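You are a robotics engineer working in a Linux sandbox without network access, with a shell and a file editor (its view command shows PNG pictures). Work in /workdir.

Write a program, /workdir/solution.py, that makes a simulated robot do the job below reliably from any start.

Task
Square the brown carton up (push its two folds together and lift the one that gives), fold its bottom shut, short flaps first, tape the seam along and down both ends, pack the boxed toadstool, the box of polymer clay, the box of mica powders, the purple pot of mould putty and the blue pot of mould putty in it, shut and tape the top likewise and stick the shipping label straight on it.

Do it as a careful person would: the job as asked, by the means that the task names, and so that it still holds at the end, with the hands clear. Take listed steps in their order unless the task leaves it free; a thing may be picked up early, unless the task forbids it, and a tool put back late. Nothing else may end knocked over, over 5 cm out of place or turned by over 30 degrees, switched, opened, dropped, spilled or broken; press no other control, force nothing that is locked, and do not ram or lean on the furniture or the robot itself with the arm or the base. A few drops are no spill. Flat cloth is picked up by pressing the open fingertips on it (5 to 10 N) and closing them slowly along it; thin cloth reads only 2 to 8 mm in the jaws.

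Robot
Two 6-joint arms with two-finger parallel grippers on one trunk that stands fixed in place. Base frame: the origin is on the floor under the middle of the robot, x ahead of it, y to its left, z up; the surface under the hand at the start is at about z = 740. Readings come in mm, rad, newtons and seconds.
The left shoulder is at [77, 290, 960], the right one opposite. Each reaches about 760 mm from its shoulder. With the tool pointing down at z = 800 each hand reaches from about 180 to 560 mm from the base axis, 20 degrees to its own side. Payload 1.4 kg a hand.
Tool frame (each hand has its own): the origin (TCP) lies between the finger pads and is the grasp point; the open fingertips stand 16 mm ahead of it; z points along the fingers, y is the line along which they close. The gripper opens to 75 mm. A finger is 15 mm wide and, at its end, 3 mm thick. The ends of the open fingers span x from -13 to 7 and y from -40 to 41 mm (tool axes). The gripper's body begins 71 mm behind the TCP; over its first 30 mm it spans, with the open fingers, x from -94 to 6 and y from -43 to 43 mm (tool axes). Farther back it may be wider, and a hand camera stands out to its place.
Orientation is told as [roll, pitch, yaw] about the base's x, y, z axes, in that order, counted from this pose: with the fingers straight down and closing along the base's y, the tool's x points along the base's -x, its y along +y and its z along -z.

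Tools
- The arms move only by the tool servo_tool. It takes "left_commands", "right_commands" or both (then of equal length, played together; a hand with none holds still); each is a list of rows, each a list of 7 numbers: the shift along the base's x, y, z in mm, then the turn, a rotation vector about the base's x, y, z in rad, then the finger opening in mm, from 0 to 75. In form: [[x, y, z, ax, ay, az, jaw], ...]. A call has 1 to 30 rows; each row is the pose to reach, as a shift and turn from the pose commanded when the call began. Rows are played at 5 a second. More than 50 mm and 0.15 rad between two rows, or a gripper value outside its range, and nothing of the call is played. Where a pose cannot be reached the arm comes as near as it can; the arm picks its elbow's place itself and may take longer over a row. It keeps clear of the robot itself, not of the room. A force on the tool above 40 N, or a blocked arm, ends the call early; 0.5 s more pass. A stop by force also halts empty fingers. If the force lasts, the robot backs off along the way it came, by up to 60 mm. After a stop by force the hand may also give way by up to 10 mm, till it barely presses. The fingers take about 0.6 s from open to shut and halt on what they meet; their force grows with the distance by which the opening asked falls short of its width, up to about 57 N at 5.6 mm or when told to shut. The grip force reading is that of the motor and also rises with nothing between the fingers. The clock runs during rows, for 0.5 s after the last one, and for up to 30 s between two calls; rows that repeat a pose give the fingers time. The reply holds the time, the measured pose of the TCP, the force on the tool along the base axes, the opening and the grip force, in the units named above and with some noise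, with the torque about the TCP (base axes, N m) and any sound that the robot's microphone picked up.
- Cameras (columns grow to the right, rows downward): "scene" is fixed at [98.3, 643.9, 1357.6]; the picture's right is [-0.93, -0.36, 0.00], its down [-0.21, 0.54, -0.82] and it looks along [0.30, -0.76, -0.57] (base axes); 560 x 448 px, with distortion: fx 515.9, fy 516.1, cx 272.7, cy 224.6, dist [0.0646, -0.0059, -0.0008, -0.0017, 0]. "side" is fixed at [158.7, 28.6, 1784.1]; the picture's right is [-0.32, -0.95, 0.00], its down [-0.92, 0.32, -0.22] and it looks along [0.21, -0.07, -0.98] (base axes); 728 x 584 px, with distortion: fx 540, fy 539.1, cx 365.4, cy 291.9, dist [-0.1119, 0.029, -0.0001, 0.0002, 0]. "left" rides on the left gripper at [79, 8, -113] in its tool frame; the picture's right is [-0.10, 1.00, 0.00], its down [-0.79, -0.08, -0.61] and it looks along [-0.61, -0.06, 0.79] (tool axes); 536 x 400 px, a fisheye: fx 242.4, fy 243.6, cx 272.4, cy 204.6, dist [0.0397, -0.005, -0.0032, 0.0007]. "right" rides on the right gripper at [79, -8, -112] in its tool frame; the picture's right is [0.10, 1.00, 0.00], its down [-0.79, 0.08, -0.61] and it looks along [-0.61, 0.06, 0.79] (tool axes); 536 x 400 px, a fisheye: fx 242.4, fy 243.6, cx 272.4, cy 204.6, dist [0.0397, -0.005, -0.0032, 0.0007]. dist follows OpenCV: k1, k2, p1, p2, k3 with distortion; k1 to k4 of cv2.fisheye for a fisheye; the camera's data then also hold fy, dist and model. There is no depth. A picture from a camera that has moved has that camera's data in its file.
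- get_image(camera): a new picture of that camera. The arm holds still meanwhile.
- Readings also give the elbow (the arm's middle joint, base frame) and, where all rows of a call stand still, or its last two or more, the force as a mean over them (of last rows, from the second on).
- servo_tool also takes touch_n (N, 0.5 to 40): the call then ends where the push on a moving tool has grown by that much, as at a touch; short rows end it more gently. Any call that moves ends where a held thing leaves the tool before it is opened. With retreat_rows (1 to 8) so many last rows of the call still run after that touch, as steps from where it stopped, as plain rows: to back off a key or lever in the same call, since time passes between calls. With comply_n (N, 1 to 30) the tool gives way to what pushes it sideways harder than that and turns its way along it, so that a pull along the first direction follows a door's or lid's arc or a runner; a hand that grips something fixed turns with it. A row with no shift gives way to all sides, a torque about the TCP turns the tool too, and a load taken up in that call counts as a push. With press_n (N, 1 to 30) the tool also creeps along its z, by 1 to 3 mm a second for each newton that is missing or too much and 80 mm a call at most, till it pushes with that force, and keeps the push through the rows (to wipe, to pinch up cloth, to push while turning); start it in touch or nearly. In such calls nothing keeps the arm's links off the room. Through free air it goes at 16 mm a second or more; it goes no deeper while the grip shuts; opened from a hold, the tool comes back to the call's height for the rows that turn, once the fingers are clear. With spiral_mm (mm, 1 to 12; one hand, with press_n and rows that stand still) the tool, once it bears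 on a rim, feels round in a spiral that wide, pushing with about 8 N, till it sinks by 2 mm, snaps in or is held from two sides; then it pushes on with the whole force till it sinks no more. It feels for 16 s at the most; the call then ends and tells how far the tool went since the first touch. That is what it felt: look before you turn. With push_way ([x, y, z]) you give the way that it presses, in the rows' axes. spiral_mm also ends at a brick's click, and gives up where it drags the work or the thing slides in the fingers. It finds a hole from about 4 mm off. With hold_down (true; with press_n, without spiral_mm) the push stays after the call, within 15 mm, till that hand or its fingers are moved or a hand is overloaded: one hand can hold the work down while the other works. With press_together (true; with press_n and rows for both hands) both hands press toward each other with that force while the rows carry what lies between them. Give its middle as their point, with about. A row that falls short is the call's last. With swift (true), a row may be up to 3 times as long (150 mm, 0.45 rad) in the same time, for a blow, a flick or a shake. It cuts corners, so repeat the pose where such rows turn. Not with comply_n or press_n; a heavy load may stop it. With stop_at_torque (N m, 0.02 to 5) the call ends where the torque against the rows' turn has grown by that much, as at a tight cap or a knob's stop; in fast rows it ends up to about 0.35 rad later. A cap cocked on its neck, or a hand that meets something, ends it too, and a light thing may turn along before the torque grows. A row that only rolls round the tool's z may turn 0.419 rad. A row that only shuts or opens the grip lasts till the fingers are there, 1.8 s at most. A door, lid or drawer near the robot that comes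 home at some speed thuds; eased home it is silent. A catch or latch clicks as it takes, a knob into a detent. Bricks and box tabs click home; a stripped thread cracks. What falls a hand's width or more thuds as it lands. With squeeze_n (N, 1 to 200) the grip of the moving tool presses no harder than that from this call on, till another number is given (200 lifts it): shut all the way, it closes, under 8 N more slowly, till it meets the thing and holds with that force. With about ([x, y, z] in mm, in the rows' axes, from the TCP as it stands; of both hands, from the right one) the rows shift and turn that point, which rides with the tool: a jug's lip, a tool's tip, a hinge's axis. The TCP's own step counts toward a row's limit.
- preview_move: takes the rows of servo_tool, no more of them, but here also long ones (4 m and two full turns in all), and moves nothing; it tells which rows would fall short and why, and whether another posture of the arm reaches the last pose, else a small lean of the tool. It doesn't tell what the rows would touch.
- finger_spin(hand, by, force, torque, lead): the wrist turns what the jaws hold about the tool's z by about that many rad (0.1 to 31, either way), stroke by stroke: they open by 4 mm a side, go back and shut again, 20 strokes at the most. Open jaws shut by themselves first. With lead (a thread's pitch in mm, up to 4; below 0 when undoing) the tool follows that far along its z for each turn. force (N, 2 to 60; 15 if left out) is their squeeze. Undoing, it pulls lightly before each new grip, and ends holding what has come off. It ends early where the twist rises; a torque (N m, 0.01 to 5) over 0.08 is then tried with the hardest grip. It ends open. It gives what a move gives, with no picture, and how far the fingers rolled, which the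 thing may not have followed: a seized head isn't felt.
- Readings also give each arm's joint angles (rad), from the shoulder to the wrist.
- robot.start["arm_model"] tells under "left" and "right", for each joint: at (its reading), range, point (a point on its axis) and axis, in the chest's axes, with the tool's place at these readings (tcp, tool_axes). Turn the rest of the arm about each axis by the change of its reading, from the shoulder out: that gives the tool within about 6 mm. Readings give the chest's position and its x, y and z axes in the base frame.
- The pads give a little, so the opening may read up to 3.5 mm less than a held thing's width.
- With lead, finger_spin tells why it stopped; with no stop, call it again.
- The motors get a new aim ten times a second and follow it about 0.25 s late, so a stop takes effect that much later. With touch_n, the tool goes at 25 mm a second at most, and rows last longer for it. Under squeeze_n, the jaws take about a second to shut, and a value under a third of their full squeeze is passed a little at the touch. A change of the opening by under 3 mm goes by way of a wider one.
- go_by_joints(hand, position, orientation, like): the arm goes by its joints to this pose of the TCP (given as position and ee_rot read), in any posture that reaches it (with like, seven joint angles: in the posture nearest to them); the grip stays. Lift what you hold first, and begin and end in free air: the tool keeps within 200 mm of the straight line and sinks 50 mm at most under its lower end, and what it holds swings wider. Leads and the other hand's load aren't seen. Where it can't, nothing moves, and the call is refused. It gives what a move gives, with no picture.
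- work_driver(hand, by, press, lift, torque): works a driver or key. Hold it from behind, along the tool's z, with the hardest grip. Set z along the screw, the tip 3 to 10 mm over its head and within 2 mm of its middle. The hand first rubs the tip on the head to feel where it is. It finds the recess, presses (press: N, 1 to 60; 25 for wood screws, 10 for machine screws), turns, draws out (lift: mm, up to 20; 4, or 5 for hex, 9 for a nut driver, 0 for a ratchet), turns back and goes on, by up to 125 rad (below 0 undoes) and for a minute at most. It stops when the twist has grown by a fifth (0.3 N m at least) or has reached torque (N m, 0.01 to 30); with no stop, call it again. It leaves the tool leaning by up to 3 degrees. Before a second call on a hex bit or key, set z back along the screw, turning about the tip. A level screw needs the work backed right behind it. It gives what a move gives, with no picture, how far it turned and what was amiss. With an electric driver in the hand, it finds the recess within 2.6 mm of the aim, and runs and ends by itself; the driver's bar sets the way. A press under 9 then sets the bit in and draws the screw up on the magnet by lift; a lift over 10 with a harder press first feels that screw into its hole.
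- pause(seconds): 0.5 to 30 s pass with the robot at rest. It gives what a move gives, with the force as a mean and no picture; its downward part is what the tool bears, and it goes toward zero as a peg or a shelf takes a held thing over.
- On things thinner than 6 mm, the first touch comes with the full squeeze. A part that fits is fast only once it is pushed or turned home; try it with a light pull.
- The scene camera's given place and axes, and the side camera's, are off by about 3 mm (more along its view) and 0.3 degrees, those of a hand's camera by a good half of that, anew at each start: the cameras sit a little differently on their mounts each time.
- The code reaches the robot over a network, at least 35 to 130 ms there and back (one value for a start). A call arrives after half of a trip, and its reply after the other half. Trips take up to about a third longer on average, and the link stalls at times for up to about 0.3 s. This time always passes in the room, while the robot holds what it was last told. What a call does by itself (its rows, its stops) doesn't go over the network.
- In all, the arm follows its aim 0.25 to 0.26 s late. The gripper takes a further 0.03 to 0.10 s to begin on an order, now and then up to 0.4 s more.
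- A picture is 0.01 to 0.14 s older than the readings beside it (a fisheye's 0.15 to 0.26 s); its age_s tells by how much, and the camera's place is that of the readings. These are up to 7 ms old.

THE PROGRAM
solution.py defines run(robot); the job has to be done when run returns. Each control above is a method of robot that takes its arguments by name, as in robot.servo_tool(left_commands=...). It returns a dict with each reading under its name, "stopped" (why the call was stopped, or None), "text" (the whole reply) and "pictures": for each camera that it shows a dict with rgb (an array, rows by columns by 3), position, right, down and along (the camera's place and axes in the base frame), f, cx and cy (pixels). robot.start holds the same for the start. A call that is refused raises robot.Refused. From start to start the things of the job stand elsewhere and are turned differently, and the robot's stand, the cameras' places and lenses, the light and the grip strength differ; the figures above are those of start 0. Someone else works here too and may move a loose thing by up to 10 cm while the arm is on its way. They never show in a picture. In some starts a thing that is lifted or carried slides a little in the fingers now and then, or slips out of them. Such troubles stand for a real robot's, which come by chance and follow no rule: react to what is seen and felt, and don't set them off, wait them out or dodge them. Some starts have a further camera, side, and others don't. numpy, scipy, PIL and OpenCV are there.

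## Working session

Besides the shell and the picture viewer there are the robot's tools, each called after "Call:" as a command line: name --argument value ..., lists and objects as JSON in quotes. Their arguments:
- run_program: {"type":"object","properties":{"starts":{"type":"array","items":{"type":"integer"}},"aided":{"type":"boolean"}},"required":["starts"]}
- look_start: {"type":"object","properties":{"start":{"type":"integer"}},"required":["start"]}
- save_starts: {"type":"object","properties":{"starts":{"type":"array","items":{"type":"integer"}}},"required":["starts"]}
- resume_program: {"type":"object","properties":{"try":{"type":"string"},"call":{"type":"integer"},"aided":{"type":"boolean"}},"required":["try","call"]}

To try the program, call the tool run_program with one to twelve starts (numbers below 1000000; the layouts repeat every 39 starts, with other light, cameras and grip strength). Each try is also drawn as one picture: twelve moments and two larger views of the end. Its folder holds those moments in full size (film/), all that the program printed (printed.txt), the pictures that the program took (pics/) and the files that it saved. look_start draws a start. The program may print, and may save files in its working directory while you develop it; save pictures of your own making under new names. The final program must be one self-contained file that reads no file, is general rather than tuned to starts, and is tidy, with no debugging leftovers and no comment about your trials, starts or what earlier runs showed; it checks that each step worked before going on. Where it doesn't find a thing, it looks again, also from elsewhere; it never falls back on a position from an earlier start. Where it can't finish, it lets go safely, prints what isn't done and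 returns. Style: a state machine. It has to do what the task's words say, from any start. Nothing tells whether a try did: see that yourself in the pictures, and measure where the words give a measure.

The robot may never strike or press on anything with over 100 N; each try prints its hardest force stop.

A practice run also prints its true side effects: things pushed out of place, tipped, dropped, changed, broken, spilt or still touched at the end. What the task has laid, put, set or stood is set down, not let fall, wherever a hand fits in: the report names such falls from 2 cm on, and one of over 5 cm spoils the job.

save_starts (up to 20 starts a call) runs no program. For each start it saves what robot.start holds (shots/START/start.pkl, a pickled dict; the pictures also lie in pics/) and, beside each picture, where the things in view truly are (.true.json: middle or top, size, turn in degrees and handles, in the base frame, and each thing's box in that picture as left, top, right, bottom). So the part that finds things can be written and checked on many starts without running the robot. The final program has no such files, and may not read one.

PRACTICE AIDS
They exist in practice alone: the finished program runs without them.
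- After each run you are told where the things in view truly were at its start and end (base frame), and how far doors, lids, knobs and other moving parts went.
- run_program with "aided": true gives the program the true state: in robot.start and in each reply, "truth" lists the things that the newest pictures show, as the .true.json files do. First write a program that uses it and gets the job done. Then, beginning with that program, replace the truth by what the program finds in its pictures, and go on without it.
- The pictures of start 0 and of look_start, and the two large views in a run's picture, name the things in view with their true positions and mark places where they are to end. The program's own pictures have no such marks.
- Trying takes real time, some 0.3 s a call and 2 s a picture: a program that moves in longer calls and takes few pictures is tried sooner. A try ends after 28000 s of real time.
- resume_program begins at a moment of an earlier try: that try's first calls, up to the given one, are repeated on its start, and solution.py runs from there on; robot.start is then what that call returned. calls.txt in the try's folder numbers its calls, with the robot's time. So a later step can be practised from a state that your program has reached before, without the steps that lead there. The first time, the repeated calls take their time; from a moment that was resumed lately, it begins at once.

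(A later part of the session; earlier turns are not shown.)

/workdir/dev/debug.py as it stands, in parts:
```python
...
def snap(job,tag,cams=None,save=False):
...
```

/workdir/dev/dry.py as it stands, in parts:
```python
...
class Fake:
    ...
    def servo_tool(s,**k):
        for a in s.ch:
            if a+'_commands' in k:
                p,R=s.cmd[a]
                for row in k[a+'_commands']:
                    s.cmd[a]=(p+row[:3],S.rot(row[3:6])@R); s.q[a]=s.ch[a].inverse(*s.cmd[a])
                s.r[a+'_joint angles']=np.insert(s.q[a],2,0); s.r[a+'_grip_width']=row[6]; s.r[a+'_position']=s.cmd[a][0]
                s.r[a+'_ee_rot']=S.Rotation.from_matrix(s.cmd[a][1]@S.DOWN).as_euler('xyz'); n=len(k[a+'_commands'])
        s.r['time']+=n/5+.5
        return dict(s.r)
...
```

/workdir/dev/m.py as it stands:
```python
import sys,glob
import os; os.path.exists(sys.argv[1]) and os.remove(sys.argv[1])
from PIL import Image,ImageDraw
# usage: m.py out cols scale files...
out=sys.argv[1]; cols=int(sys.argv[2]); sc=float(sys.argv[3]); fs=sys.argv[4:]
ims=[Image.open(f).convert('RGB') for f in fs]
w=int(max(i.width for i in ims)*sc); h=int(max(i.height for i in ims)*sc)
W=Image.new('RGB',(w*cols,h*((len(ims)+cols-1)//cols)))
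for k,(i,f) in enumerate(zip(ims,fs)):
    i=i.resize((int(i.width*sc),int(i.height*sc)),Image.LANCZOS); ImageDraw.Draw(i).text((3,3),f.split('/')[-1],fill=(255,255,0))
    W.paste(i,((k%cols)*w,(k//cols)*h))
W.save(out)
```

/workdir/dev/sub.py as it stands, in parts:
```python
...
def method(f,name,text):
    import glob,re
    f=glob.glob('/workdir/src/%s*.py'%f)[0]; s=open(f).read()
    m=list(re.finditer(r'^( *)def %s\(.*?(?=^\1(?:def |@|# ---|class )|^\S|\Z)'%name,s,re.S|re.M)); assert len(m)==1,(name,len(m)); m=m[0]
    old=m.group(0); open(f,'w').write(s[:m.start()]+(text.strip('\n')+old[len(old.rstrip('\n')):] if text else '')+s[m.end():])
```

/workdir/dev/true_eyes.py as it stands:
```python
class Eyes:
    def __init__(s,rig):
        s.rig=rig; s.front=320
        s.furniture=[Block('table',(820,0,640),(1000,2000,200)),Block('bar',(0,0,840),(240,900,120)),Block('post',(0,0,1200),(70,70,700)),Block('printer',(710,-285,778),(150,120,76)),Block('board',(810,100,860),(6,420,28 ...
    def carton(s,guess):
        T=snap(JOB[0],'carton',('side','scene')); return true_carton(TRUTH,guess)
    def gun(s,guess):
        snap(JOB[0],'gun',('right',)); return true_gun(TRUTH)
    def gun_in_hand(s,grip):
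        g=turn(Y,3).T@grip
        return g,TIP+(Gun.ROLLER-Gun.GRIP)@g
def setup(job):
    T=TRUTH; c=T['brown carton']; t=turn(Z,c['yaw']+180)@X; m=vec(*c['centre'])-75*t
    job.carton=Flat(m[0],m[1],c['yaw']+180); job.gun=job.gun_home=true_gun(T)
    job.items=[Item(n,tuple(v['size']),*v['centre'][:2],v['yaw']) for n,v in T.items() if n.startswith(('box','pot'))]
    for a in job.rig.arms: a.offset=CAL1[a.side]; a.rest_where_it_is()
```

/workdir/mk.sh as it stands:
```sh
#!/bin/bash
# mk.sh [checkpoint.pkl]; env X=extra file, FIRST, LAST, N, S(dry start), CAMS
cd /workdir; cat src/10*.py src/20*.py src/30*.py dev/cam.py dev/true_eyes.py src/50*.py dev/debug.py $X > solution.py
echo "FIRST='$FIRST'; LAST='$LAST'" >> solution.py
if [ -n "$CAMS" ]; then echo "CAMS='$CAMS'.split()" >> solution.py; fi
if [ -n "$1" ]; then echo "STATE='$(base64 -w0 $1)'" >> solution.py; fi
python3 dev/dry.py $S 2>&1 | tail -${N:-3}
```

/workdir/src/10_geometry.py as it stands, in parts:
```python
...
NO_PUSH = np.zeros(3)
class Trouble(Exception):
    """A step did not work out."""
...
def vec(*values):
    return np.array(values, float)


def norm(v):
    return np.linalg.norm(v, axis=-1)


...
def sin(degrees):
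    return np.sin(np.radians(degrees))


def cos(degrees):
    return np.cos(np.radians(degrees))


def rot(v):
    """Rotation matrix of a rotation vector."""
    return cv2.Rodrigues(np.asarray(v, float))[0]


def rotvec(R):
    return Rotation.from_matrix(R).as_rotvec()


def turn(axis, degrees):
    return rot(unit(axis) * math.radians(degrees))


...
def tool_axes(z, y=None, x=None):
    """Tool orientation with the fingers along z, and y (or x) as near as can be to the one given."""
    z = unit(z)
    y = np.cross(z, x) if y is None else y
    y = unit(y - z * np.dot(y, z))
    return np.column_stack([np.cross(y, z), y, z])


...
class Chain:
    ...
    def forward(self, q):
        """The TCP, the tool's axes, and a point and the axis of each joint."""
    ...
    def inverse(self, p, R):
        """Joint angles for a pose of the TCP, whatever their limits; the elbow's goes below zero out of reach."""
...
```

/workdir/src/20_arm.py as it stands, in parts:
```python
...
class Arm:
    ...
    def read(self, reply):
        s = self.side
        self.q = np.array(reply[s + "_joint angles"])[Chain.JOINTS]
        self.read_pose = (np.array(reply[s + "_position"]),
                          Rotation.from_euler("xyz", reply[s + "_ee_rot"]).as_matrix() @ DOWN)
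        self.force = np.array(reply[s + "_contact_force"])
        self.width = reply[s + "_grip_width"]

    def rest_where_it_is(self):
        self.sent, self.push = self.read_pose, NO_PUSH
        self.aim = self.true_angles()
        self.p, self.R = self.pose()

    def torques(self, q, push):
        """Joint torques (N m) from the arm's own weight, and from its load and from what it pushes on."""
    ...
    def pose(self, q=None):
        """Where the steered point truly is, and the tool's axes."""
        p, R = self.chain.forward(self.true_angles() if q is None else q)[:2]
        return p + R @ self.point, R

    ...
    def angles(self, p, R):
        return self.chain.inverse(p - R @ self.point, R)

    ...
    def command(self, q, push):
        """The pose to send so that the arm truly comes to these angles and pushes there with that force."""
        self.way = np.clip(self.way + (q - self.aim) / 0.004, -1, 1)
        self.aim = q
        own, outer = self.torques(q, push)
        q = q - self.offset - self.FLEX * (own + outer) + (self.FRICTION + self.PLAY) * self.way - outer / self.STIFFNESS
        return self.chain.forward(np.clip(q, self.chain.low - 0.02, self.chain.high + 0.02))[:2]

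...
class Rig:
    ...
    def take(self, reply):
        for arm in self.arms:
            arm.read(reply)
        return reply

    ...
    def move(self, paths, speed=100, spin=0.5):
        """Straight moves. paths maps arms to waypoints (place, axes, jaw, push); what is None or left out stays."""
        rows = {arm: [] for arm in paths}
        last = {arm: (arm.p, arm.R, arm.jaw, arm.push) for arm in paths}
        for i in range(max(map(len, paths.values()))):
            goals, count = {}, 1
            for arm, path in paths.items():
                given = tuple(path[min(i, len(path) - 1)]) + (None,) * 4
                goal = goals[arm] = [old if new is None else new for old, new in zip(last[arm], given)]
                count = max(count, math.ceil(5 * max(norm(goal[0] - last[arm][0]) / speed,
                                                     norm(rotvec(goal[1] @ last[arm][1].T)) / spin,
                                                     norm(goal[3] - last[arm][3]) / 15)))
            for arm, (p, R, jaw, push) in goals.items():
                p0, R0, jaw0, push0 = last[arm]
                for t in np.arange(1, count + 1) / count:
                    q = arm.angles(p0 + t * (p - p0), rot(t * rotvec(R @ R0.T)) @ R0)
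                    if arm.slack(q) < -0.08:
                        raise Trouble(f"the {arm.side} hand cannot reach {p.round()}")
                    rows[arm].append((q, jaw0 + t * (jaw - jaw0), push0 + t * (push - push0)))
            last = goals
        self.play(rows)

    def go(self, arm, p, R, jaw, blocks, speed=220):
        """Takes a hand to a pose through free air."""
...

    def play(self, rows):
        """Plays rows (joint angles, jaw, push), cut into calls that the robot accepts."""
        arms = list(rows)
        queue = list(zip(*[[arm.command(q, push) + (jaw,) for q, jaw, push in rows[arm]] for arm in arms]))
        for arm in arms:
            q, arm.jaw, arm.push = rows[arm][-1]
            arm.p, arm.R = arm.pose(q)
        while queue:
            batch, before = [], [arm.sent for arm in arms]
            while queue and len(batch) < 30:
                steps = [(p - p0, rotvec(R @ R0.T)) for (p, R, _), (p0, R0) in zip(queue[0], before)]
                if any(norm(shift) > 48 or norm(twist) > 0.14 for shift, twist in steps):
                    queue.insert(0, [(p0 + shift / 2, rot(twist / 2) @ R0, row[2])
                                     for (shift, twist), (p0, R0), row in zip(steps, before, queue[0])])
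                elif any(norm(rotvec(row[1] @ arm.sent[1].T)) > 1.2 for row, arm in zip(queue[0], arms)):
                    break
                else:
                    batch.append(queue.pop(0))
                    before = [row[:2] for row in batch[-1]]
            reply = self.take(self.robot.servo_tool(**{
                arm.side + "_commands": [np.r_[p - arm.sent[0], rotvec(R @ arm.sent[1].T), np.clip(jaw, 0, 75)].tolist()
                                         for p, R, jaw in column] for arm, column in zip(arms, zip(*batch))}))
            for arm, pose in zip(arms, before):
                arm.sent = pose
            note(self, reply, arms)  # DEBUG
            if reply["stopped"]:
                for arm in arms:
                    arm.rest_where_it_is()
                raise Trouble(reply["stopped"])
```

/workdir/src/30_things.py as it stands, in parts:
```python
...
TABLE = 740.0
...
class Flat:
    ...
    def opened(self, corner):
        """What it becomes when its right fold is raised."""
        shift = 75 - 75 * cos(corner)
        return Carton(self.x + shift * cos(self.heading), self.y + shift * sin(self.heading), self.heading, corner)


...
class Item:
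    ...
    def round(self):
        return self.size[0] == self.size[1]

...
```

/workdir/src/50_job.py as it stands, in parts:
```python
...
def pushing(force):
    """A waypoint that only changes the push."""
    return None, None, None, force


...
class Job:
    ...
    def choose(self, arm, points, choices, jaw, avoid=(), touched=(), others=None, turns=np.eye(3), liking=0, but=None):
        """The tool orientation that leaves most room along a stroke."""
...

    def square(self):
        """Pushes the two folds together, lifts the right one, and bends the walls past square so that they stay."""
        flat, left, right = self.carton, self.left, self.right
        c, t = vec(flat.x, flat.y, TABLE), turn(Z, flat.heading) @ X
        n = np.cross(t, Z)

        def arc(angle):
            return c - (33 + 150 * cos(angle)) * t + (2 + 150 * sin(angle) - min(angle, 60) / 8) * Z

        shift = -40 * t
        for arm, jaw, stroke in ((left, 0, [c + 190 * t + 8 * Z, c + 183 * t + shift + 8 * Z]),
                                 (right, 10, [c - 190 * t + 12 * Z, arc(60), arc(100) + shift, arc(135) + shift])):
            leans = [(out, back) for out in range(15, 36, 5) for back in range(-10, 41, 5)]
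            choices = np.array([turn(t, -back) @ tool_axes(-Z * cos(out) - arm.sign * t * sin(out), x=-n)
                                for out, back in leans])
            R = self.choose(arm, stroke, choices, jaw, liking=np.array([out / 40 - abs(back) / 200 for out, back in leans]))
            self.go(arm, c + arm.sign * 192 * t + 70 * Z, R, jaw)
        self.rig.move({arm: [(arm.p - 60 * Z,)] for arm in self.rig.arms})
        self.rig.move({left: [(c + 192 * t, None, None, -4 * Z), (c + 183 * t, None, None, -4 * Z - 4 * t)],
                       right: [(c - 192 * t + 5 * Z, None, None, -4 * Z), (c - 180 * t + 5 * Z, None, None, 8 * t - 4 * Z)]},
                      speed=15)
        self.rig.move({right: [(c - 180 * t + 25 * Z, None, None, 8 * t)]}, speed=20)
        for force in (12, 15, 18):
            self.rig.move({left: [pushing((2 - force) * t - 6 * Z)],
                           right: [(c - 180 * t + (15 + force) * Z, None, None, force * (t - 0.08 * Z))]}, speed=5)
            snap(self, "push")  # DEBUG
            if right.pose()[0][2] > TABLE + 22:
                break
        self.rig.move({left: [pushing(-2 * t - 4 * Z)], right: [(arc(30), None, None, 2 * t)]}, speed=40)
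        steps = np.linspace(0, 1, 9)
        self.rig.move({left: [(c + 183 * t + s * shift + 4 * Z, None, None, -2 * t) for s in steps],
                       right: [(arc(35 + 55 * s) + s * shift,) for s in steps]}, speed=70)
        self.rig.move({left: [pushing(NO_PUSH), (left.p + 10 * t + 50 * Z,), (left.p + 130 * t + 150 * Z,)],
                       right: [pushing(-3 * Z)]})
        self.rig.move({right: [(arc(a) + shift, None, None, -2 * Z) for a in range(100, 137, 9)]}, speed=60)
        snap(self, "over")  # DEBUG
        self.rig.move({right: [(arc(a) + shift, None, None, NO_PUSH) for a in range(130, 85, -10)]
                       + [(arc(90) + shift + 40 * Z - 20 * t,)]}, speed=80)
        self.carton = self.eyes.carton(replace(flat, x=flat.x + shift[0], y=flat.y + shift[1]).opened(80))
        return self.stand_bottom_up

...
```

View /workdir/pics/a.png

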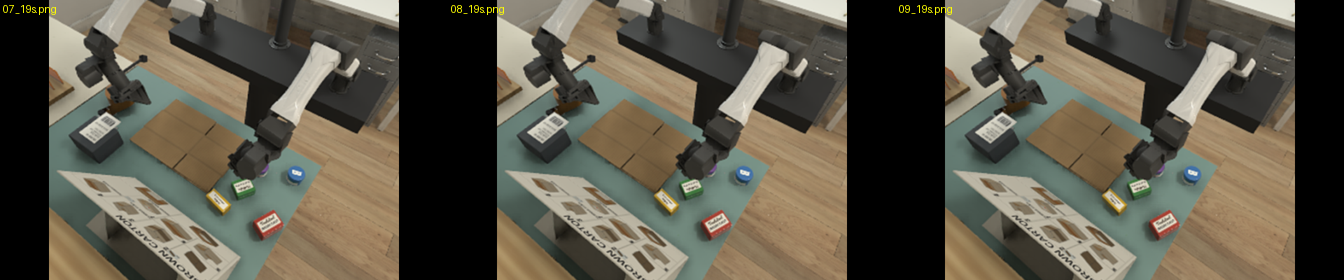

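```bash
cd /workdir && cat > dev/x.py <<'E'
def note(rig,reply,arms):
    a=rig.right; print(reply['time'],a.force,reply['right_ft_torque'],(a.q*1000).round(),(a.chain.inverse(*a.sent)*1000).round(),a.pose()[0],rig.left.force,rig.left.pose()[0])
    if reply['stopped']: print(reply['text'][:300])
E
X=dev/x.py LAST=stand_bottom_up ./mk.sh runs/034_start1/ck_6.pkl; cat > /tmp/t.py <<'E'
import re
s=open('/workdir/dev/dry.py').read().replace("s.q[a]=s.ch[a].inverse(*s.cmd[a])","s.q[a]=s.ch[a].inverse(*s.cmd[a]); a=='right' and 5<s.r['time']<9 and print(s.r['time'],(s.q[a]*1000).round(),s.cmd[a][0],row[6])")
exec(s)
E
python3 /tmp/t.py | head -20
```

```text
21.599999999999998 [0.3 0.  0.5] [-0.01, 0.03, 0.0] [ 398. 1094.  825.  994. 1069.  478.] [ 398. 1094.  825.  994. 1069.  478.] [504.7  -7.6 824.9] [-0.5  0.6  0.5] [505.3 233.8 892.6]
24.499999999999996 [0.3 0.  0.5] [-0.01, 0.03, 0.0] [ 139.  943.  730. 1393.  986.  177.] [ 139.  943.  730. 1393.  986.  177.] [ 505.3 -133.9  923. ] [-0.5  0.6  0.5] [505.3 233.8 892.6]
time 24.499999999999996 cpu 0.6380126476287842
  rated square left 0.97 [ 0.1 -0.6 -0.8] [-1.   0.  -0.1]
2.3 [0.3 0.  0.5] [-0.01, 0.03, 0.0] [ -384.   717.  1344.  1030.  1435. -1168.] [ -386.   703.  1329.  1039.  1429. -1174.] [ 460.6 -477.7  832.1] [-0.5  0.6  0.5] [508.3 152.6 808.3]
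  rated square right 1.02 [ 0.   0.6 -0.8] [-1.  0.  0.]
5.199999999999999 [0.3 0.  0.5] [-0.01, 0.03, 0.0] [ -50. 1035. 1031. 1145.  982.  -54.] [ -50. 1035. 1031. 1145.  982.  -54.] [ 502.3 -228.6  804.7] [-0.5  0.6  0.5] [508.3 152.6 808.3]
5.199999999999999 [ -50. 1064. 1058. 1089.  982.  -54.] [ 496.2 -231.6  800.8] 10.0
5.199999999999999 [ -50. 1097. 1076. 1038.  982.  -54.] [ 496.1 -231.6  780.8] 10.0
5.199999999999999 [ -50. 1135. 1085.  991.  982.  -54.] [ 496.  -231.6  760.9] 10.0
6.299999999999999 [0.3 0.  0.5] [-0.01, 0.03, 0.0] [ -50. 1135. 1085.  991.  982.  -54.] [ -50. 1135. 1085.  991.  982.  -54.] [ 501.4 -228.5  744.9] [-0.5  0.6  0.5] [501.7 153.2 744.4]
6.299999999999999 [ -50. 1143. 1088.  983.  992.  -57.] [ 495.1 -233.1  755.5] 10.0
6.299999999999999 [ -50. 1152. 1091.  975. 1003.  -59.] [ 494.1 -234.6  750.2] 10.0
6.299999999999999 [ -50. 1160. 1093.  966. 1013.  -61.] [ 493.  -236.1  744.9] 10.0
6.299999999999999 [ -50. 1168. 1096.  958. 1024.  -64.] [ 492.  -237.6  739.6] 10.0
6.299999999999999 [ -33. 1160. 1102.  955.  992.  -50.] [ 492.  -225.3  745. ] 10.0
6.299999999999999 [ -16. 1151. 1107.  951.  961.  -35.] [ 491.7 -213.   750.5] 10.0
6.299999999999999 [   1. 1143. 1112.  947.  930.  -21.] [ 491.3 -200.8  756.1] 10.0
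6.299999999999999 [  19. 1139. 1117.  942.  899.   -7.] [ 489.9 -188.8  760.2] 10.0
8.399999999999999 [0.3 0.  0.5] [-0.01, 0.03, 0.0] [  19. 1139. 1117.  942.  899.   -7.] [  19. 1139. 1117.  942.  899.   -7.] [ 495.7 -184.9  745.7] [-0.5  0.6  0.5] [491.  129.7 725. ]
8.399999999999999 [  19. 1126. 1112.  970.  891.   -5.] [ 488.4 -187.6  768.8] 10.0
8.399999999999999 [  19. 1114. 1106.  983.  882.   -3.] [ 489.9 -186.5  776.7] 10.0
8.399999999999999 [  19. 1101. 1100.  996.  874.   -1.] [ 491.6 -185.3  784.7] 10.0
```

Call:
resume_program --try "034_start1" --call 6 --aided true

```text
start 1: the program ran to its end; ended at 40 s after 15 calls; force stops 0; side effects: none; picture: runs/035_start1/film.png
truly, at the start (base frame, mm): brown carton middle [505.0, 35.0, 742.0], turned -90.0 degrees; boxed toadstool middle [611.0, 346.0, 761.0], turned 155.0 degrees; brown carton inside top [460.0, 35.0, 818.0], turned -90.0 degrees; box of polymer clay middle [553.0, 222.0, 757.0], turned -32.0 degrees; box of mica powders middle [638.0, 186.0, 756.0], turned -100.0 degrees; pot of mould putty middle [460.0, 227.0, 761.0], turned 107.0 degrees; pot of mould putty middle [417.0, 336.0, 761.0], turned 16.0 degrees; shipping label middle [675.0, -285.0, 815.0], turned -90.0 degrees; brown carton left bottom flap middle [420.0, 65.0, 748.0], turned to 0.0 degrees (shut 90.0, open 0.0); red tape gun middle [469.0, -378.0, 769.0], turned 6.0 degrees; brown carton front bottom flap middle [416.0, 35.0, 742.0], turned to 0.0 degrees (shut 90.0, open 0.0); brown carton left wall middle [505.0, 65.0, 748.0], turned to 2.0 degrees (shut 90.0, open 0.0); brown carton left top flap middle [590.0, 65.0, 748.0], turned to 0.0 degrees (shut 90.0, open 0.0); brown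 carton right bottom flap middle [420.0, -145.0, 744.0], turned to -0.0 degrees (shut 90.0, open 0.0); brown carton front top flap middle [594.0, 35.0, 742.0], turned to 0.0 degrees (shut 90.0, open 0.0); brown carton back bottom flap middle [416.0, -115.0, 751.0], turned to 0.0 degrees (shut 90.0, open 0.0)
truly, at the end (base frame, mm): brown carton middle [507.0, 125.0, 766.0], turned -89.0 degrees; boxed toadstool middle [611.0, 346.0, 761.0], turned 155.0 degrees; brown carton inside top [463.0, 107.0, 840.0], turned -89.0 degrees; box of polymer clay middle [553.0, 222.0, 757.0], turned -32.0 degrees; box of mica powders middle [640.0, 198.0, 756.0], turned -101.0 degrees; pot of mould putty middle [460.0, 227.0, 761.0], turned 107.0 degrees; pot of mould putty middle [417.0, 336.0, 761.0], turned 16.0 degrees; shipping label middle [675.0, -285.0, 815.0], turned -90.0 degrees; brown carton left wall middle [507.0, 154.0, 809.0], turned to 25.2 degrees (shut 90.0, open 0.0); brown carton left bottom flap middle [422.0, 152.0, 809.0], turned to 0.0 degrees (shut 90.0, open 0.0); brown carton left top flap middle [592.0, 155.0, 809.0], turned to -0.0 degrees (shut 90.0, open 0.0); brown carton back wall middle [510.0, -23.0, 801.0], turned to 154.8 degrees (shut 90.0, open 0.0); brown carton back bottom flap middle [421.0, -24.0, 801.0], turned to -0.0 degrees (shut 90.0, open 0.0); brown carton front bottom flap middle [418.0, 123.0, 766.0], turned to 0.4 degrees (shut 90.0, open 0.0); brown carton right wall middle [510.0, -52.0, 757.0], turned to 25.2 degrees (shut 90.0, open 0.0); brown carton back top flap middle [598.0, -21.0, 801.0], turned to -0.0 degrees (shut 90.0, open 0.0)
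truly, parts that move: brown carton left bottom flap turns from 90 (shut) to 0 (open) degrees: 0 at the start, 0 to 0 on the way, 0 at the end; brown carton front bottom flap turns from 90 (shut) to 0 (open) degrees: 0 at the start, 0 to 0.4 on the way, 0.4 at the end; brown carton left wall turns from 90 (shut) to 0 (open) degrees: 2 at the start, 2 to 57.4 on the way, 25.2 at the end; brown carton left top flap turns from 90 (shut) to 0 (open) degrees: 0 at the start, 0 to 0 on the way, -0 at the end; brown carton right bottom flap turns from 90 (shut) to 0 (open) degrees: -0 at the start, -0.1 to -0 on the way, -0.1 at the end; brown carton front top flap turns from 90 (shut) to 0 (open) degrees: 0 at the start, 0 to 0.1 on the way, 0.1 at the end; brown carton back bottom flap turns from 90 (shut) to 0 (open) degrees: 0 at the start, 0 to 0 on the way, -0 at the end; brown carton back wall turns from 90 (shut) to 0 (open) degrees: 178 at the start, 122.6 to 178 on the way, 154.8 at the end
15.7 [-1.   0.8 -1.7] [-0.05, -0.04, -0.01] [ -384.   717.  1340.  1031.  1435. -1168.] [ -386.   703.  1329.  1039.  1429. -1174.] [ 461.6 -478.1  833.1] [-8.4 -0.8  0.3] [503.  153.6 811.1]
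18.8 [ 0.  -1.3  2.5] [-0.02, 0.05, 0.03] [ -54. 1014. 1042. 1136.  991.  -65.] [ -50. 1035. 1031. 1145.  982.  -54.] [ 504.6 -232.1  810. ] [-7.6 -1.4 -0.3] [504.  153.2 811.8]
20.1 [-0.3 -0.9  1.8] [-0.06, 0.04, 0.05] [ -54. 1121. 1082.  991.  991.  -63.] [ -50. 1135. 1085.  991.  982.  -54.] [ 505.6 -232.1  750.2] [-6.  -0.9  2.6] [504.8 152.7 750.9]
22.3 [ 2.5 -6.3  0.8] [-0.08, 0.03, 0.02] [ -19. 1136. 1105.  953.  970.  -31.] [  19. 1139. 1117.  942.  899.   -7.] [ 501.2 -212.6  741.2] [-2.8  7.7  6.9] [502.1 151.7 739.5]
23.9 [-5.7 -5.6 -1.7] [-0.18, -0.12, 0.07] [ -17. 1096. 1089. 1011.  965.  -21.] [  19. 1077. 1083. 1023.  857.    2.] [ 501.1 -210.8  763.1] [-3.6  7.9  7.7] [502.3 151.7 739.9]
25.1 [-2.8 -9.3 -1.6] [-0.23, -0.13, -0.03] [ -16. 1093. 1087. 1014.  960.  -19.] [  41. 1079. 1083. 1028.  805.   14.] [ 501.8 -209.8  765.6] [-0.1 14.9  9.1] [502.1 150.2 740.5]
1 push   l(-3,7,1)w0 r(-3,10,-1)w9 
27.2 [-3.6 -4.  -2. ] [0.01, -0.14, 0.05] [  -3. 1011. 1054. 1101.  977.    0.] [  20.  988. 1051. 1107.  949.   25.] [ 505.1 -205.5  809.5] [0.1 6.2 6.7] [502.8 152.4 740.1]
30.1 [-1.4 -3.2  3.1] [-0.24, 0.02, 0.1] [ 169.  904.  890. 1203. 1082.  211.] [ 204.  928.  900. 1178.  979.  248.] [ 515.2 -134.1  890.6] [-2.4 22.6 19.1] [502.1 148.1 739. ]
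33.4 [-1.  -1.1  2. ] [-0.08, 0.07, 0.05] [ 188.  932.  890. 1201. 1051.  227.] [ 193.  948.  910. 1181. 1042.  234.] [ 509.5 -120.3  882.4] [-6.6 -1.9 -1.2] [504.4 233.5 889.8]
36.4 [9.9 2.5 0.2] [0.06, 0.11, 0.09] [ 394. 1096.  806. 1011. 1063.  471.] [ 398. 1094.  825.  994. 1069.  478.] [506.   -8.6 829.1] [-4.9 -1.6 -1.9] [505.  234.4 890.3]
2 over lw=25 (507,125,766|91,13) l(0,1,-4)w0 r(1,-4,-10)w10 
39.5 [-8.1  0.7 -3.2] [-0.07, -0.04, -0.05] [ 141.  948.  730. 1388.  993.  180.] [ 139.  943.  730. 1393.  986.  177.] [ 506.  -134.   919.9] [-3.5 -0.5 -0.7] [505.1 234.2 890.4]
3 carton lw=25 (507,125,766|91,13) l(0,1,-4)w0 r(1,-1,-5)w10 
CK 21 stand_bottom_up
```

```bash
cd /workdir && python3 - <<'E'
import sys; sys.path.insert(0,'dev'); from sub import *
sub('20','norm(goal[3] - last[arm][3]) / 15','norm(goal[3] - last[arm][3]) / 6')
method('50','square','''
    def square(self):
        """Pushes the two folds together, lifts the right one, and bends the walls past square so that they stay."""
        flat, left, right, move = self.carton, self.left, self.right, self.rig.move
        c, t = vec(flat.x, flat.y, TABLE), turn(Z, flat.heading) @ X
        n = np.cross(t, Z)
        stop, shift = c + 188 * t, -45 * t

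        def fold(angle):
            return c - (28 + 150 * cos(angle)) * t + (7 + 150 * sin(angle)) * Z

        leans = np.mgrid[15:31:5, -10:41:5].reshape(2, -1).T
        liking = -abs(leans[:, 0] - 22) / 60 - abs(leans[:, 1]) / 60
        for arm, stroke in ((left, [stop + 8 * Z, stop + shift + 15 * Z]),
                            (right, [fold(2), fold(60), fold(90), fold(100) + shift, fold(135) + shift])):
            choices = np.array([turn(t, -back) @ tool_axes(-Z * cos(out) - arm.sign * t * sin(out), x=-n)
                                for out, back in leans])
            R = self.choose(arm, stroke, choices, 24 * (arm is right), liking=liking)
            self.go(arm, stroke[0] + 50 * Z, R, (arm is right) * 8.5 / abs(R[2, 1]))
        move({left: [(stop + 10 * Z,)], right: [(fold(2) - 2 * t + 5 * Z,)]})
        move({left: [(stop, None, None, -6 * Z), pushing(-6 * Z - 4 * t)],
              right: [(fold(2) - 2 * t - 4 * Z, None, None, -2 * Z), (fold(2) + 9 * t - 4 * Z, None, None, 7 * t - 2 * Z)]},
             speed=15)
        snap(self, "push")  # DEBUG
        move({right: [(fold(a) + 8 * t - 4 * Z, None, None, (7 - a / 22) * t - (1 + a / 45) * Z) for a in range(6, 91, 12)]},
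             speed=50)
        snap(self, "up")  # DEBUG
        move({left: [(stop + 15 * Z, None, None, -2 * t), (stop + shift + 15 * Z, None, None, -6 * t), pushing(NO_PUSH)],
              right: [(), (right.p + shift,)]}, speed=40)
        move({left: [(left.p + 20 * t + 50 * Z,), (left.p + 130 * t + 150 * Z,)]})
        move({right: [(fold(a) + shift + (8 - (a - 90) / 8) * t - 4 * Z, None, None, 2 * t - 3 * Z) for a in range(99, 136, 9)]},
             speed=60)
        snap(self, "over")  # DEBUG
        move({right: [(fold(a) + shift, None, None, NO_PUSH) for a in range(120, 79, -10)]
              + [(fold(80) + shift + 40 * Z - 20 * t,)]}, speed=80)
        self.carton = self.eyes.carton(replace(flat, x=flat.x + shift[0], y=flat.y + shift[1]).opened(80))
        return self.stand_bottom_up
''')
E
./mk.sh runs/034_start1/ck_6.pkl
```

```text
  rated carry left 1.03 [ 0.4 -0.8 -0.4] [-0.9 -0.2 -0.4]
  rated carry right 0.63 [ 0.2  0.9 -0.4] [-0.7 -0.1 -0.7]
time 250.1000000000001 cpu 7.637120008468628
```

Call:
resume_program --try "034_start1" --call 6 --aided true

```text
start 1: the program crashed; ended at 35 s after 9 calls; force stops 0; side effects: none; picture: runs/036_start1/film.png
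truly, at the start (base frame, mm): brown carton middle [505.0, 35.0, 742.0], turned -90.0 degrees; boxed toadstool middle [611.0, 346.0, 761.0], turned 155.0 degrees; brown carton inside top [460.0, 35.0, 818.0], turned -90.0 degrees; box of polymer clay middle [553.0, 222.0, 757.0], turned -32.0 degrees; box of mica powders middle [638.0, 186.0, 756.0], turned -100.0 degrees; pot of mould putty middle [460.0, 227.0, 761.0], turned 107.0 degrees; pot of mould putty middle [417.0, 336.0, 761.0], turned 16.0 degrees; shipping label middle [675.0, -285.0, 815.0], turned -90.0 degrees; brown carton left bottom flap middle [420.0, 65.0, 748.0], turned to 0.0 degrees (shut 90.0, open 0.0); red tape gun middle [469.0, -378.0, 769.0], turned 6.0 degrees; brown carton front bottom flap middle [416.0, 35.0, 742.0], turned to 0.0 degrees (shut 90.0, open 0.0); brown carton left wall middle [505.0, 65.0, 748.0], turned to 2.0 degrees (shut 90.0, open 0.0); brown carton left top flap middle [590.0, 65.0, 748.0], turned to 0.0 degrees (shut 90.0, open 0.0); brown carton right bottom flap middle [420.0, -145.0, 744.0], turned to -0.0 degrees (shut 90.0, open 0.0); brown carton front top flap middle [594.0, 35.0, 742.0], turned to 0.0 degrees (shut 90.0, open 0.0); brown carton back bottom flap middle [416.0, -115.0, 751.0], turned to 0.0 degrees (shut 90.0, open 0.0)
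truly, at the end (base frame, mm): boxed toadstool middle [611.0, 346.0, 761.0], turned 155.0 degrees; brown carton inside top [455.0, 86.0, 819.0], turned -90.0 degrees; box of polymer clay middle [553.0, 231.0, 757.0], turned -28.0 degrees; box of mica powders middle [644.0, 227.0, 756.0], turned -107.0 degrees; pot of mould putty middle [460.0, 227.0, 761.0], turned 107.0 degrees; pot of mould putty middle [417.0, 336.0, 761.0], turned 16.0 degrees; shipping label middle [675.0, -285.0, 815.0], turned -90.0 degrees; brown carton left wall middle [500.0, 116.0, 748.0], turned to 2.0 degrees (shut 90.0, open 0.0); brown carton left bottom flap middle [415.0, 116.0, 748.0], turned to 0.5 degrees (shut 90.0, open 0.0); brown carton left top flap middle [585.0, 116.0, 748.0], turned to 0.5 degrees (shut 90.0, open 0.0); brown carton front bottom flap middle [411.0, 86.0, 742.0], turned to -0.1 degrees (shut 90.0, open 0.0); brown carton front top flap middle [588.0, 85.0, 742.0], turned to -0.1 degrees (shut 90.0, open 0.0); brown carton back wall middle [499.0, -64.0, 751.0], turned to 178.0 degrees (shut 90.0, open 0.0); brown carton back top flap middle [587.0, -65.0, 751.0], turned to 0.5 degrees (shut 90.0, open 0.0); brown carton back bottom flap middle [410.0, -63.0, 751.0], turned to 0.5 degrees (shut 90.0, open 0.0); label feeder middle [701.0, -285.0, 777.0], turned -90.0 degrees
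truly, parts that move: brown carton left bottom flap turns from 90 (shut) to 0 (open) degrees: 0 at the start, 0 to 0.5 on the way, 0.5 at the end; brown carton front bottom flap turns from 90 (shut) to 0 (open) degrees: 0 at the start, -0.1 to 0 on the way, -0.1 at the end; brown carton left wall turns from 90 (shut) to 0 (open) degrees: 2 at the start, 2 to 2 on the way, 2 at the end; brown carton left top flap turns from 90 (shut) to 0 (open) degrees: 0 at the start, 0 to 0.5 on the way, 0.5 at the end; brown carton right bottom flap turns from 90 (shut) to 0 (open) degrees: -0 at the start, -0.1 to -0 on the way, -0.1 at the end; brown carton front top flap turns from 90 (shut) to 0 (open) degrees: 0 at the start, -0.1 to 0 on the way, -0.1 at the end; brown carton back bottom flap turns from 90 (shut) to 0 (open) degrees: 0 at the start, 0 to 0.5 on the way, 0.5 at the end; brown carton back wall turns from 90 (shut) to 0 (open) degrees: 178 at the start, 178 to 178 on the way, 178 at the end
1 push   l(-4,0,-1)w0 r(-6,9,-4)w21 
2 up   l(-3,3,-1)w0 r(17,-92,2)w22 
Traceback (most recent call last):
  File "solution.py", line 1014, in run
    state=state(); checkpoint(job,state.__name__ if state else None)
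  File "solution.py", line 724, in square
    move({left: [(left.p + 20 * t + 50 * Z,), (left.p + 130 * t + 150 * Z,)]})
    ~~~~^^^^^^^^^^^^^^^^^^^^^^^^^^^^^^^^^^^^^^^^^^^^^^^^^^^^^^^^^^^^^^^^^^^^^^
  File "solution.py", line 375, in move
    self.play(rows)
    ~~~~~~~~~^^^^^^
  File "solution.py", line 417, in play
    raise Trouble(reply["stopped"])
<run_path>.Trouble: stopped in row 5 (right hand): the held thing left the tool; the commanded pose is now the measured one
```

```bash
cd /workdir && python3 dev/m.py pics/a.png 2 1 runs/036_start1/s0*.png
```

```text
(no output)
```

View /workdir/pics/a.png

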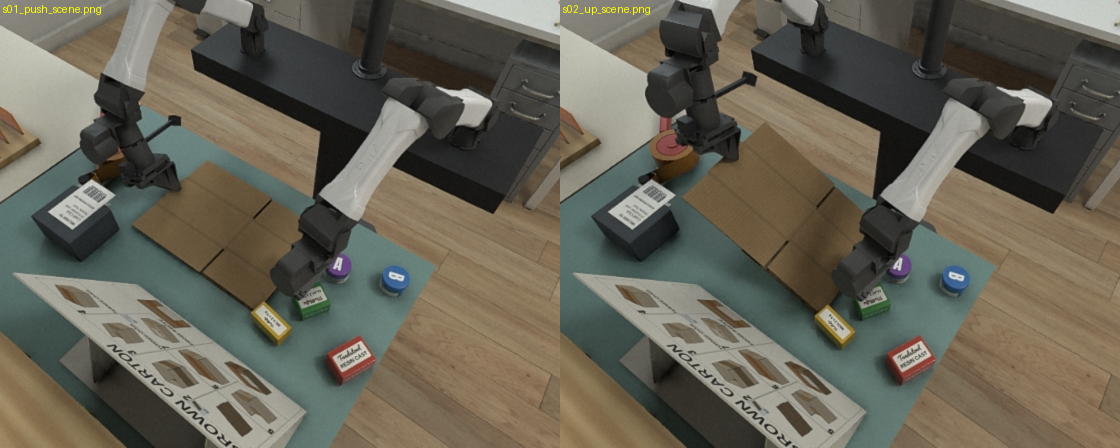

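```bash
cd /workdir && python3 - <<'E'
import sys; sys.path.insert(0,'dev'); from sub import *
sub('20','''        """The pose to send so that the arm truly comes to these angles and pushes there with that force."""''','''        """The pose to send so that the arm truly comes to these angles and pushes there with that force.

        With it comes the strain: from 1 on, the robot would take the arm for blocked at the end of a call."""''')
sub('20','''        q = q - self.offset - self.FLEX * (own + outer) + (self.FRICTION + self.PLAY) * self.way - outer / self.STIFFNESS
        return self.chain.forward(np.clip(q, self.chain.low - 0.02, self.chain.high + 0.02))[:2]''','''        read = q - self.offset - self.FLEX * (own + outer) + self.PLAY * self.way
        sent = read + self.FRICTION * self.way - outer / self.STIFFNESS
        p, R = self.chain.forward(np.clip([sent, read], self.chain.low - 0.02, self.chain.high + 0.02))[:2]
        return p[0], R[0], max(norm(p[0] - p[1]) / 100, norm(rotvec(R[0] @ R[1].T)) / 0.3)''')
method('20','play','''
    def play(self, rows):
        """Plays rows (joint angles, jaw, push), cut into calls that the robot accepts."""
        arms = list(rows)
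        queue = list(zip(*[[arm.command(q, push) + (jaw,) for q, jaw, push in rows[arm]] for arm in arms]))
        for arm in arms:
            q, arm.jaw, arm.push = rows[arm][-1]
            arm.p, arm.R = arm.pose(q)
        fine, before = [], [arm.sent for arm in arms]
        while queue:
            steps = [(row[0] - p, rotvec(row[1] @ R.T)) for row, (p, R) in zip(queue[0], before)]
            if any(norm(shift) > 48 or norm(twist) > 0.14 for shift, twist in steps):
                queue.insert(0, [(p + shift / 2, rot(twist / 2) @ R, *row[2:])
                                 for (shift, twist), (p, R), row in zip(steps, before, queue[0])])
            else:
                fine.append(queue.pop(0))
                before = [row[:2] for row in fine[-1]]
        while fine:
            count = next((i for i, pair in enumerate(fine) if i == 30
                          or any(norm(rotvec(row[1] @ arm.sent[1].T)) > 1.2 for row, arm in zip(pair, arms))), len(fine))
            if count < len(fine):
                count = next((i for i in range(count, 0, -1) if all(row[2] < 0.8 for row in fine[i - 1])), count)
            batch, fine = fine[:count], fine[count:]
            reply = self.take(self.robot.servo_tool(**{
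                arm.side + "_commands": [np.r_[p - arm.sent[0], rotvec(R @ arm.sent[1].T), np.clip(jaw, 0, 75)].tolist()
                                         for p, R, _, jaw in column] for arm, column in zip(arms, zip(*batch))}))
            for arm, row in zip(arms, batch[-1]):
                arm.sent = row[:2]
            note(self, reply, batch[-1])  # DEBUG
            if reply["stopped"]:
                for arm in arms:
                    arm.rest_where_it_is()
                raise Trouble(reply["stopped"])
''')
sub('dev/debug.py',"def note(rig,reply,arms):\n","def note(rig,reply,rows):\n    if max(r[2] for r in rows)>.9: HEARD.append('strain %.2f'%max(r[2] for r in rows)); DRY and print(HEARD.pop(),sys._getframe(3).f_code.co_name,sys._getframe(3).f_lineno)\n")
sub('50','''        move({right: [(fold(a) + 8 * t - 4 * Z, None, None, (7 - a / 22) * t - (1 + a / 45) * Z) for a in range(6, 91, 12)]},
             speed=50)
''','''        for steps in (((2, 11), (9, 20), (16, 20), (25, 13), (35, 8), (50, 5)), ((63, 4), (77, 3), (90, 3))):
            move({left: [pushing(-6 * Z - 0.85 * force * t) for _, force in steps],
                  right: [(fold(a) + 8 * t - 4 * Z, None, None, force * t - (1 + a / 45) * Z) for a, force in steps]}, speed=40)
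            snap(self, "up")  # DEBUG
''')
sub('50','''        snap(self, "up")  # DEBUG
        move({left: [(stop + 15''','''        move({left: [(stop + 15''') if False else None
s=open('src/50_job.py').read().replace('''  # DEBUG
        snap(self, "up")  # DEBUG''','  # DEBUG'); open('src/50_job.py','w').write(s)
E
N=50 ./mk.sh runs/034_start1/ck_6.pkl | grep -v rated
```

```text
strain 1.10 fold_long_flaps 867
time 254.50000000000014 cpu 7.935878038406372
```

```bash
cd /workdir && python3 - <<'E'
import sys; sys.path.insert(0,'dev'); from sub import *
method('20','command','''
    def strain(self, q, push):
        """How far a push bends the arm; from 1 on, the robot takes it for blocked at the end of a call."""
        p, R = self.chain.forward(np.array([q, q - self.torques(q, push)[1] / self.STIFFNESS]))[:2]
        return max(norm(p[0] - p[1]) / 100, norm(rotvec(R[0] @ R[1].T)) / 0.3)

    def command(self, q, push):
        """The pose to send so that the arm truly comes to these angles and pushes there with that force."""
        self.way = np.clip(self.way + (q - self.aim) / 0.004, -1, 1)
        self.aim = q
        own, outer = self.torques(q, push)
        q = q - self.offset - self.FLEX * (own + outer) + (self.FRICTION + self.PLAY) * self.way - outer / self.STIFFNESS
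        return self.chain.forward(np.clip(q, self.chain.low - 0.02, self.chain.high + 0.02))[:2]
''')
sub('20','arm.command(q, push) + (jaw,) for q, jaw, push in rows[arm]] for arm in arms]))','arm.command(q, push) + (arm.strain(q, push), jaw) for q, jaw, push in rows[arm]]\n                           for arm in arms]))')
sub('20','''                count = max(count, math.ceil(5''','''                if i >= len(path) - 1:
                    goal[3] = goal[3] / max(1, arm.strain(arm.angles(*goal[:2]), goal[3]) / 0.85)
                count = max(count, math.ceil(5''')
E
N=50 ./mk.sh runs/034_start1/ck_6.pkl | grep -v rated
```

```text
time 254.50000000000014 cpu 8.37154221534729
```

Call:
resume_program --try "034_start1" --call 6 --aided true

```text
start 1: the program crashed; ended at 47 s after 15 calls; force stops 0; side effects: none; picture: runs/037_start1/film.png
truly, at the start (base frame, mm): brown carton middle [505.0, 35.0, 742.0], turned -90.0 degrees; boxed toadstool middle [611.0, 346.0, 761.0], turned 155.0 degrees; brown carton inside top [460.0, 35.0, 818.0], turned -90.0 degrees; box of polymer clay middle [553.0, 222.0, 757.0], turned -32.0 degrees; box of mica powders middle [638.0, 186.0, 756.0], turned -100.0 degrees; pot of mould putty middle [460.0, 227.0, 761.0], turned 107.0 degrees; pot of mould putty middle [417.0, 336.0, 761.0], turned 16.0 degrees; shipping label middle [675.0, -285.0, 815.0], turned -90.0 degrees; brown carton left bottom flap middle [420.0, 65.0, 748.0], turned to 0.0 degrees (shut 90.0, open 0.0); red tape gun middle [469.0, -378.0, 769.0], turned 6.0 degrees; brown carton front bottom flap middle [416.0, 35.0, 742.0], turned to 0.0 degrees (shut 90.0, open 0.0); brown carton left wall middle [505.0, 65.0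, 748.0], turned to 2.0 degrees (shut 90.0, open 0.0); brown carton left top flap middle [590.0, 65.0, 748.0], turned to 0.0 degrees (shut 90.0, open 0.0); brown carton right bottom flap middle [420.0, -145.0, 744.0], turned to -0.0 degrees (shut 90.0, open 0.0); brown carton front top flap middle [594.0, 35.0, 742.0], turned to 0.0 degrees (shut 90.0, open 0.0); brown carton back bottom flap middle [416.0, -115.0, 751.0], turned to 0.0 degrees (shut 90.0, open 0.0)
truly, at the end (base frame, mm): boxed toadstool middle [613.0, 361.0, 761.0], turned 151.0 degrees; brown carton inside top [439.0, 147.0, 819.0], turned -85.0 degrees; box of polymer clay middle [521.0, 360.0, 757.0], turned 1.0 degrees; box of mica powders middle [646.0, 231.0, 756.0], turned -113.0 degrees; pot of mould putty middle [461.0, 354.0, 761.0], turned 104.0 degrees; pot of mould putty middle [408.0, 348.0, 761.0], turned 22.0 degrees; shipping label middle [675.0, -285.0, 815.0], turned -90.0 degrees; brown carton right wall middle [501.0, -28.0, 744.0], turned to 2.0 degrees (shut 90.0, open 0.0); brown carton left wall middle [481.0, 182.0, 748.0], turned to 2.0 degrees (shut 90.0, open 0.0); brown carton back wall middle [498.0, 2.0, 751.0], turned to 178.0 degrees (shut 90.0, open 0.0); brown carton left top flap middle [565.0, 190.0, 748.0], turned to 0.4 degrees (shut 90.0, open 0.0); brown carton right bottom flap middle [416.0, -36.0, 744.0], turned to -0.0 degrees (shut 90.0, open 0.0); brown carton back bottom flap middle [409.0, -6.0, 751.0], turned to 0.4 degrees (shut 90.0, open 0.0); brown carton front top flap middle [572.0, 160.0, 742.0], turned to -0.0 degrees (shut 90.0, open 0.0); brown carton back top flap middle [586.0, 11.0, 751.0], turned to 0.5 degrees (shut 90.0, open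 0.0); brown carton left bottom flap middle [396.0, 174.0, 748.0], turned to 0.4 degrees (shut 90.0, open 0.0)
truly, parts that move: brown carton left bottom flap turns from 90 (shut) to 0 (open) degrees: 0 at the start, 0 to 0.4 on the way, 0.4 at the end; brown carton front bottom flap turns from 90 (shut) to 0 (open) degrees: 0 at the start, -0.2 to 0 on the way, -0.2 at the end; brown carton left wall turns from 90 (shut) to 0 (open) degrees: 2 at the start, 2 to 2 on the way, 2 at the end; brown carton left top flap turns from 90 (shut) to 0 (open) degrees: 0 at the start, 0 to 0.4 on the way, 0.4 at the end; brown carton right bottom flap turns from 90 (shut) to 0 (open) degrees: -0 at the start, -0 to -0 on the way, -0 at the end; brown carton front top flap turns from 90 (shut) to 0 (open) degrees: 0 at the start, -0.1 to 0 on the way, -0 at the end; brown carton back bottom flap turns from 90 (shut) to 0 (open) degrees: 0 at the start, 0 to 0.4 on the way, 0.4 at the end; brown carton back wall turns from 90 (shut) to 0 (open) degrees: 178 at the start, 178 to 178 on the way, 178 at the end
1 push   l(-5,0,-1)w0 r(-5,8,-3)w21 
2 up   l(-5,-1,-1)w0 r(6,-23,-9)w21 
3 up   l(-4,4,-1)w0 r(18,-94,-2)w22 
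4 over   l(9,0,-2)w0 r(-1,10,6)w23 
Traceback (most recent call last):
  File "solution.py", line 1027, in run
    state=state(); checkpoint(job,state.__name__ if state else None)
  File "solution.py", line 740, in square
    move({right: [(fold(a) + shift, None, None, NO_PUSH) for a in range(120, 79, -10)]
    ~~~~^^^^^^^^^^^^^^^^^^^^^^^^^^^^^^^^^^^^^^^^^^^^^^^^^^^^^^^^^^^^^^^^^^^^^^^^^^^^^^
  File "solution.py", line 382, in move
    self.play(rows)
    ~~~~~~~~~^^^^^^
  File "solution.py", line 428, in play
    raise Trouble(reply["stopped"])
<run_path>.Trouble: stopped in row 10 (right hand): the held thing left the tool; the commanded pose is now the measured one
```

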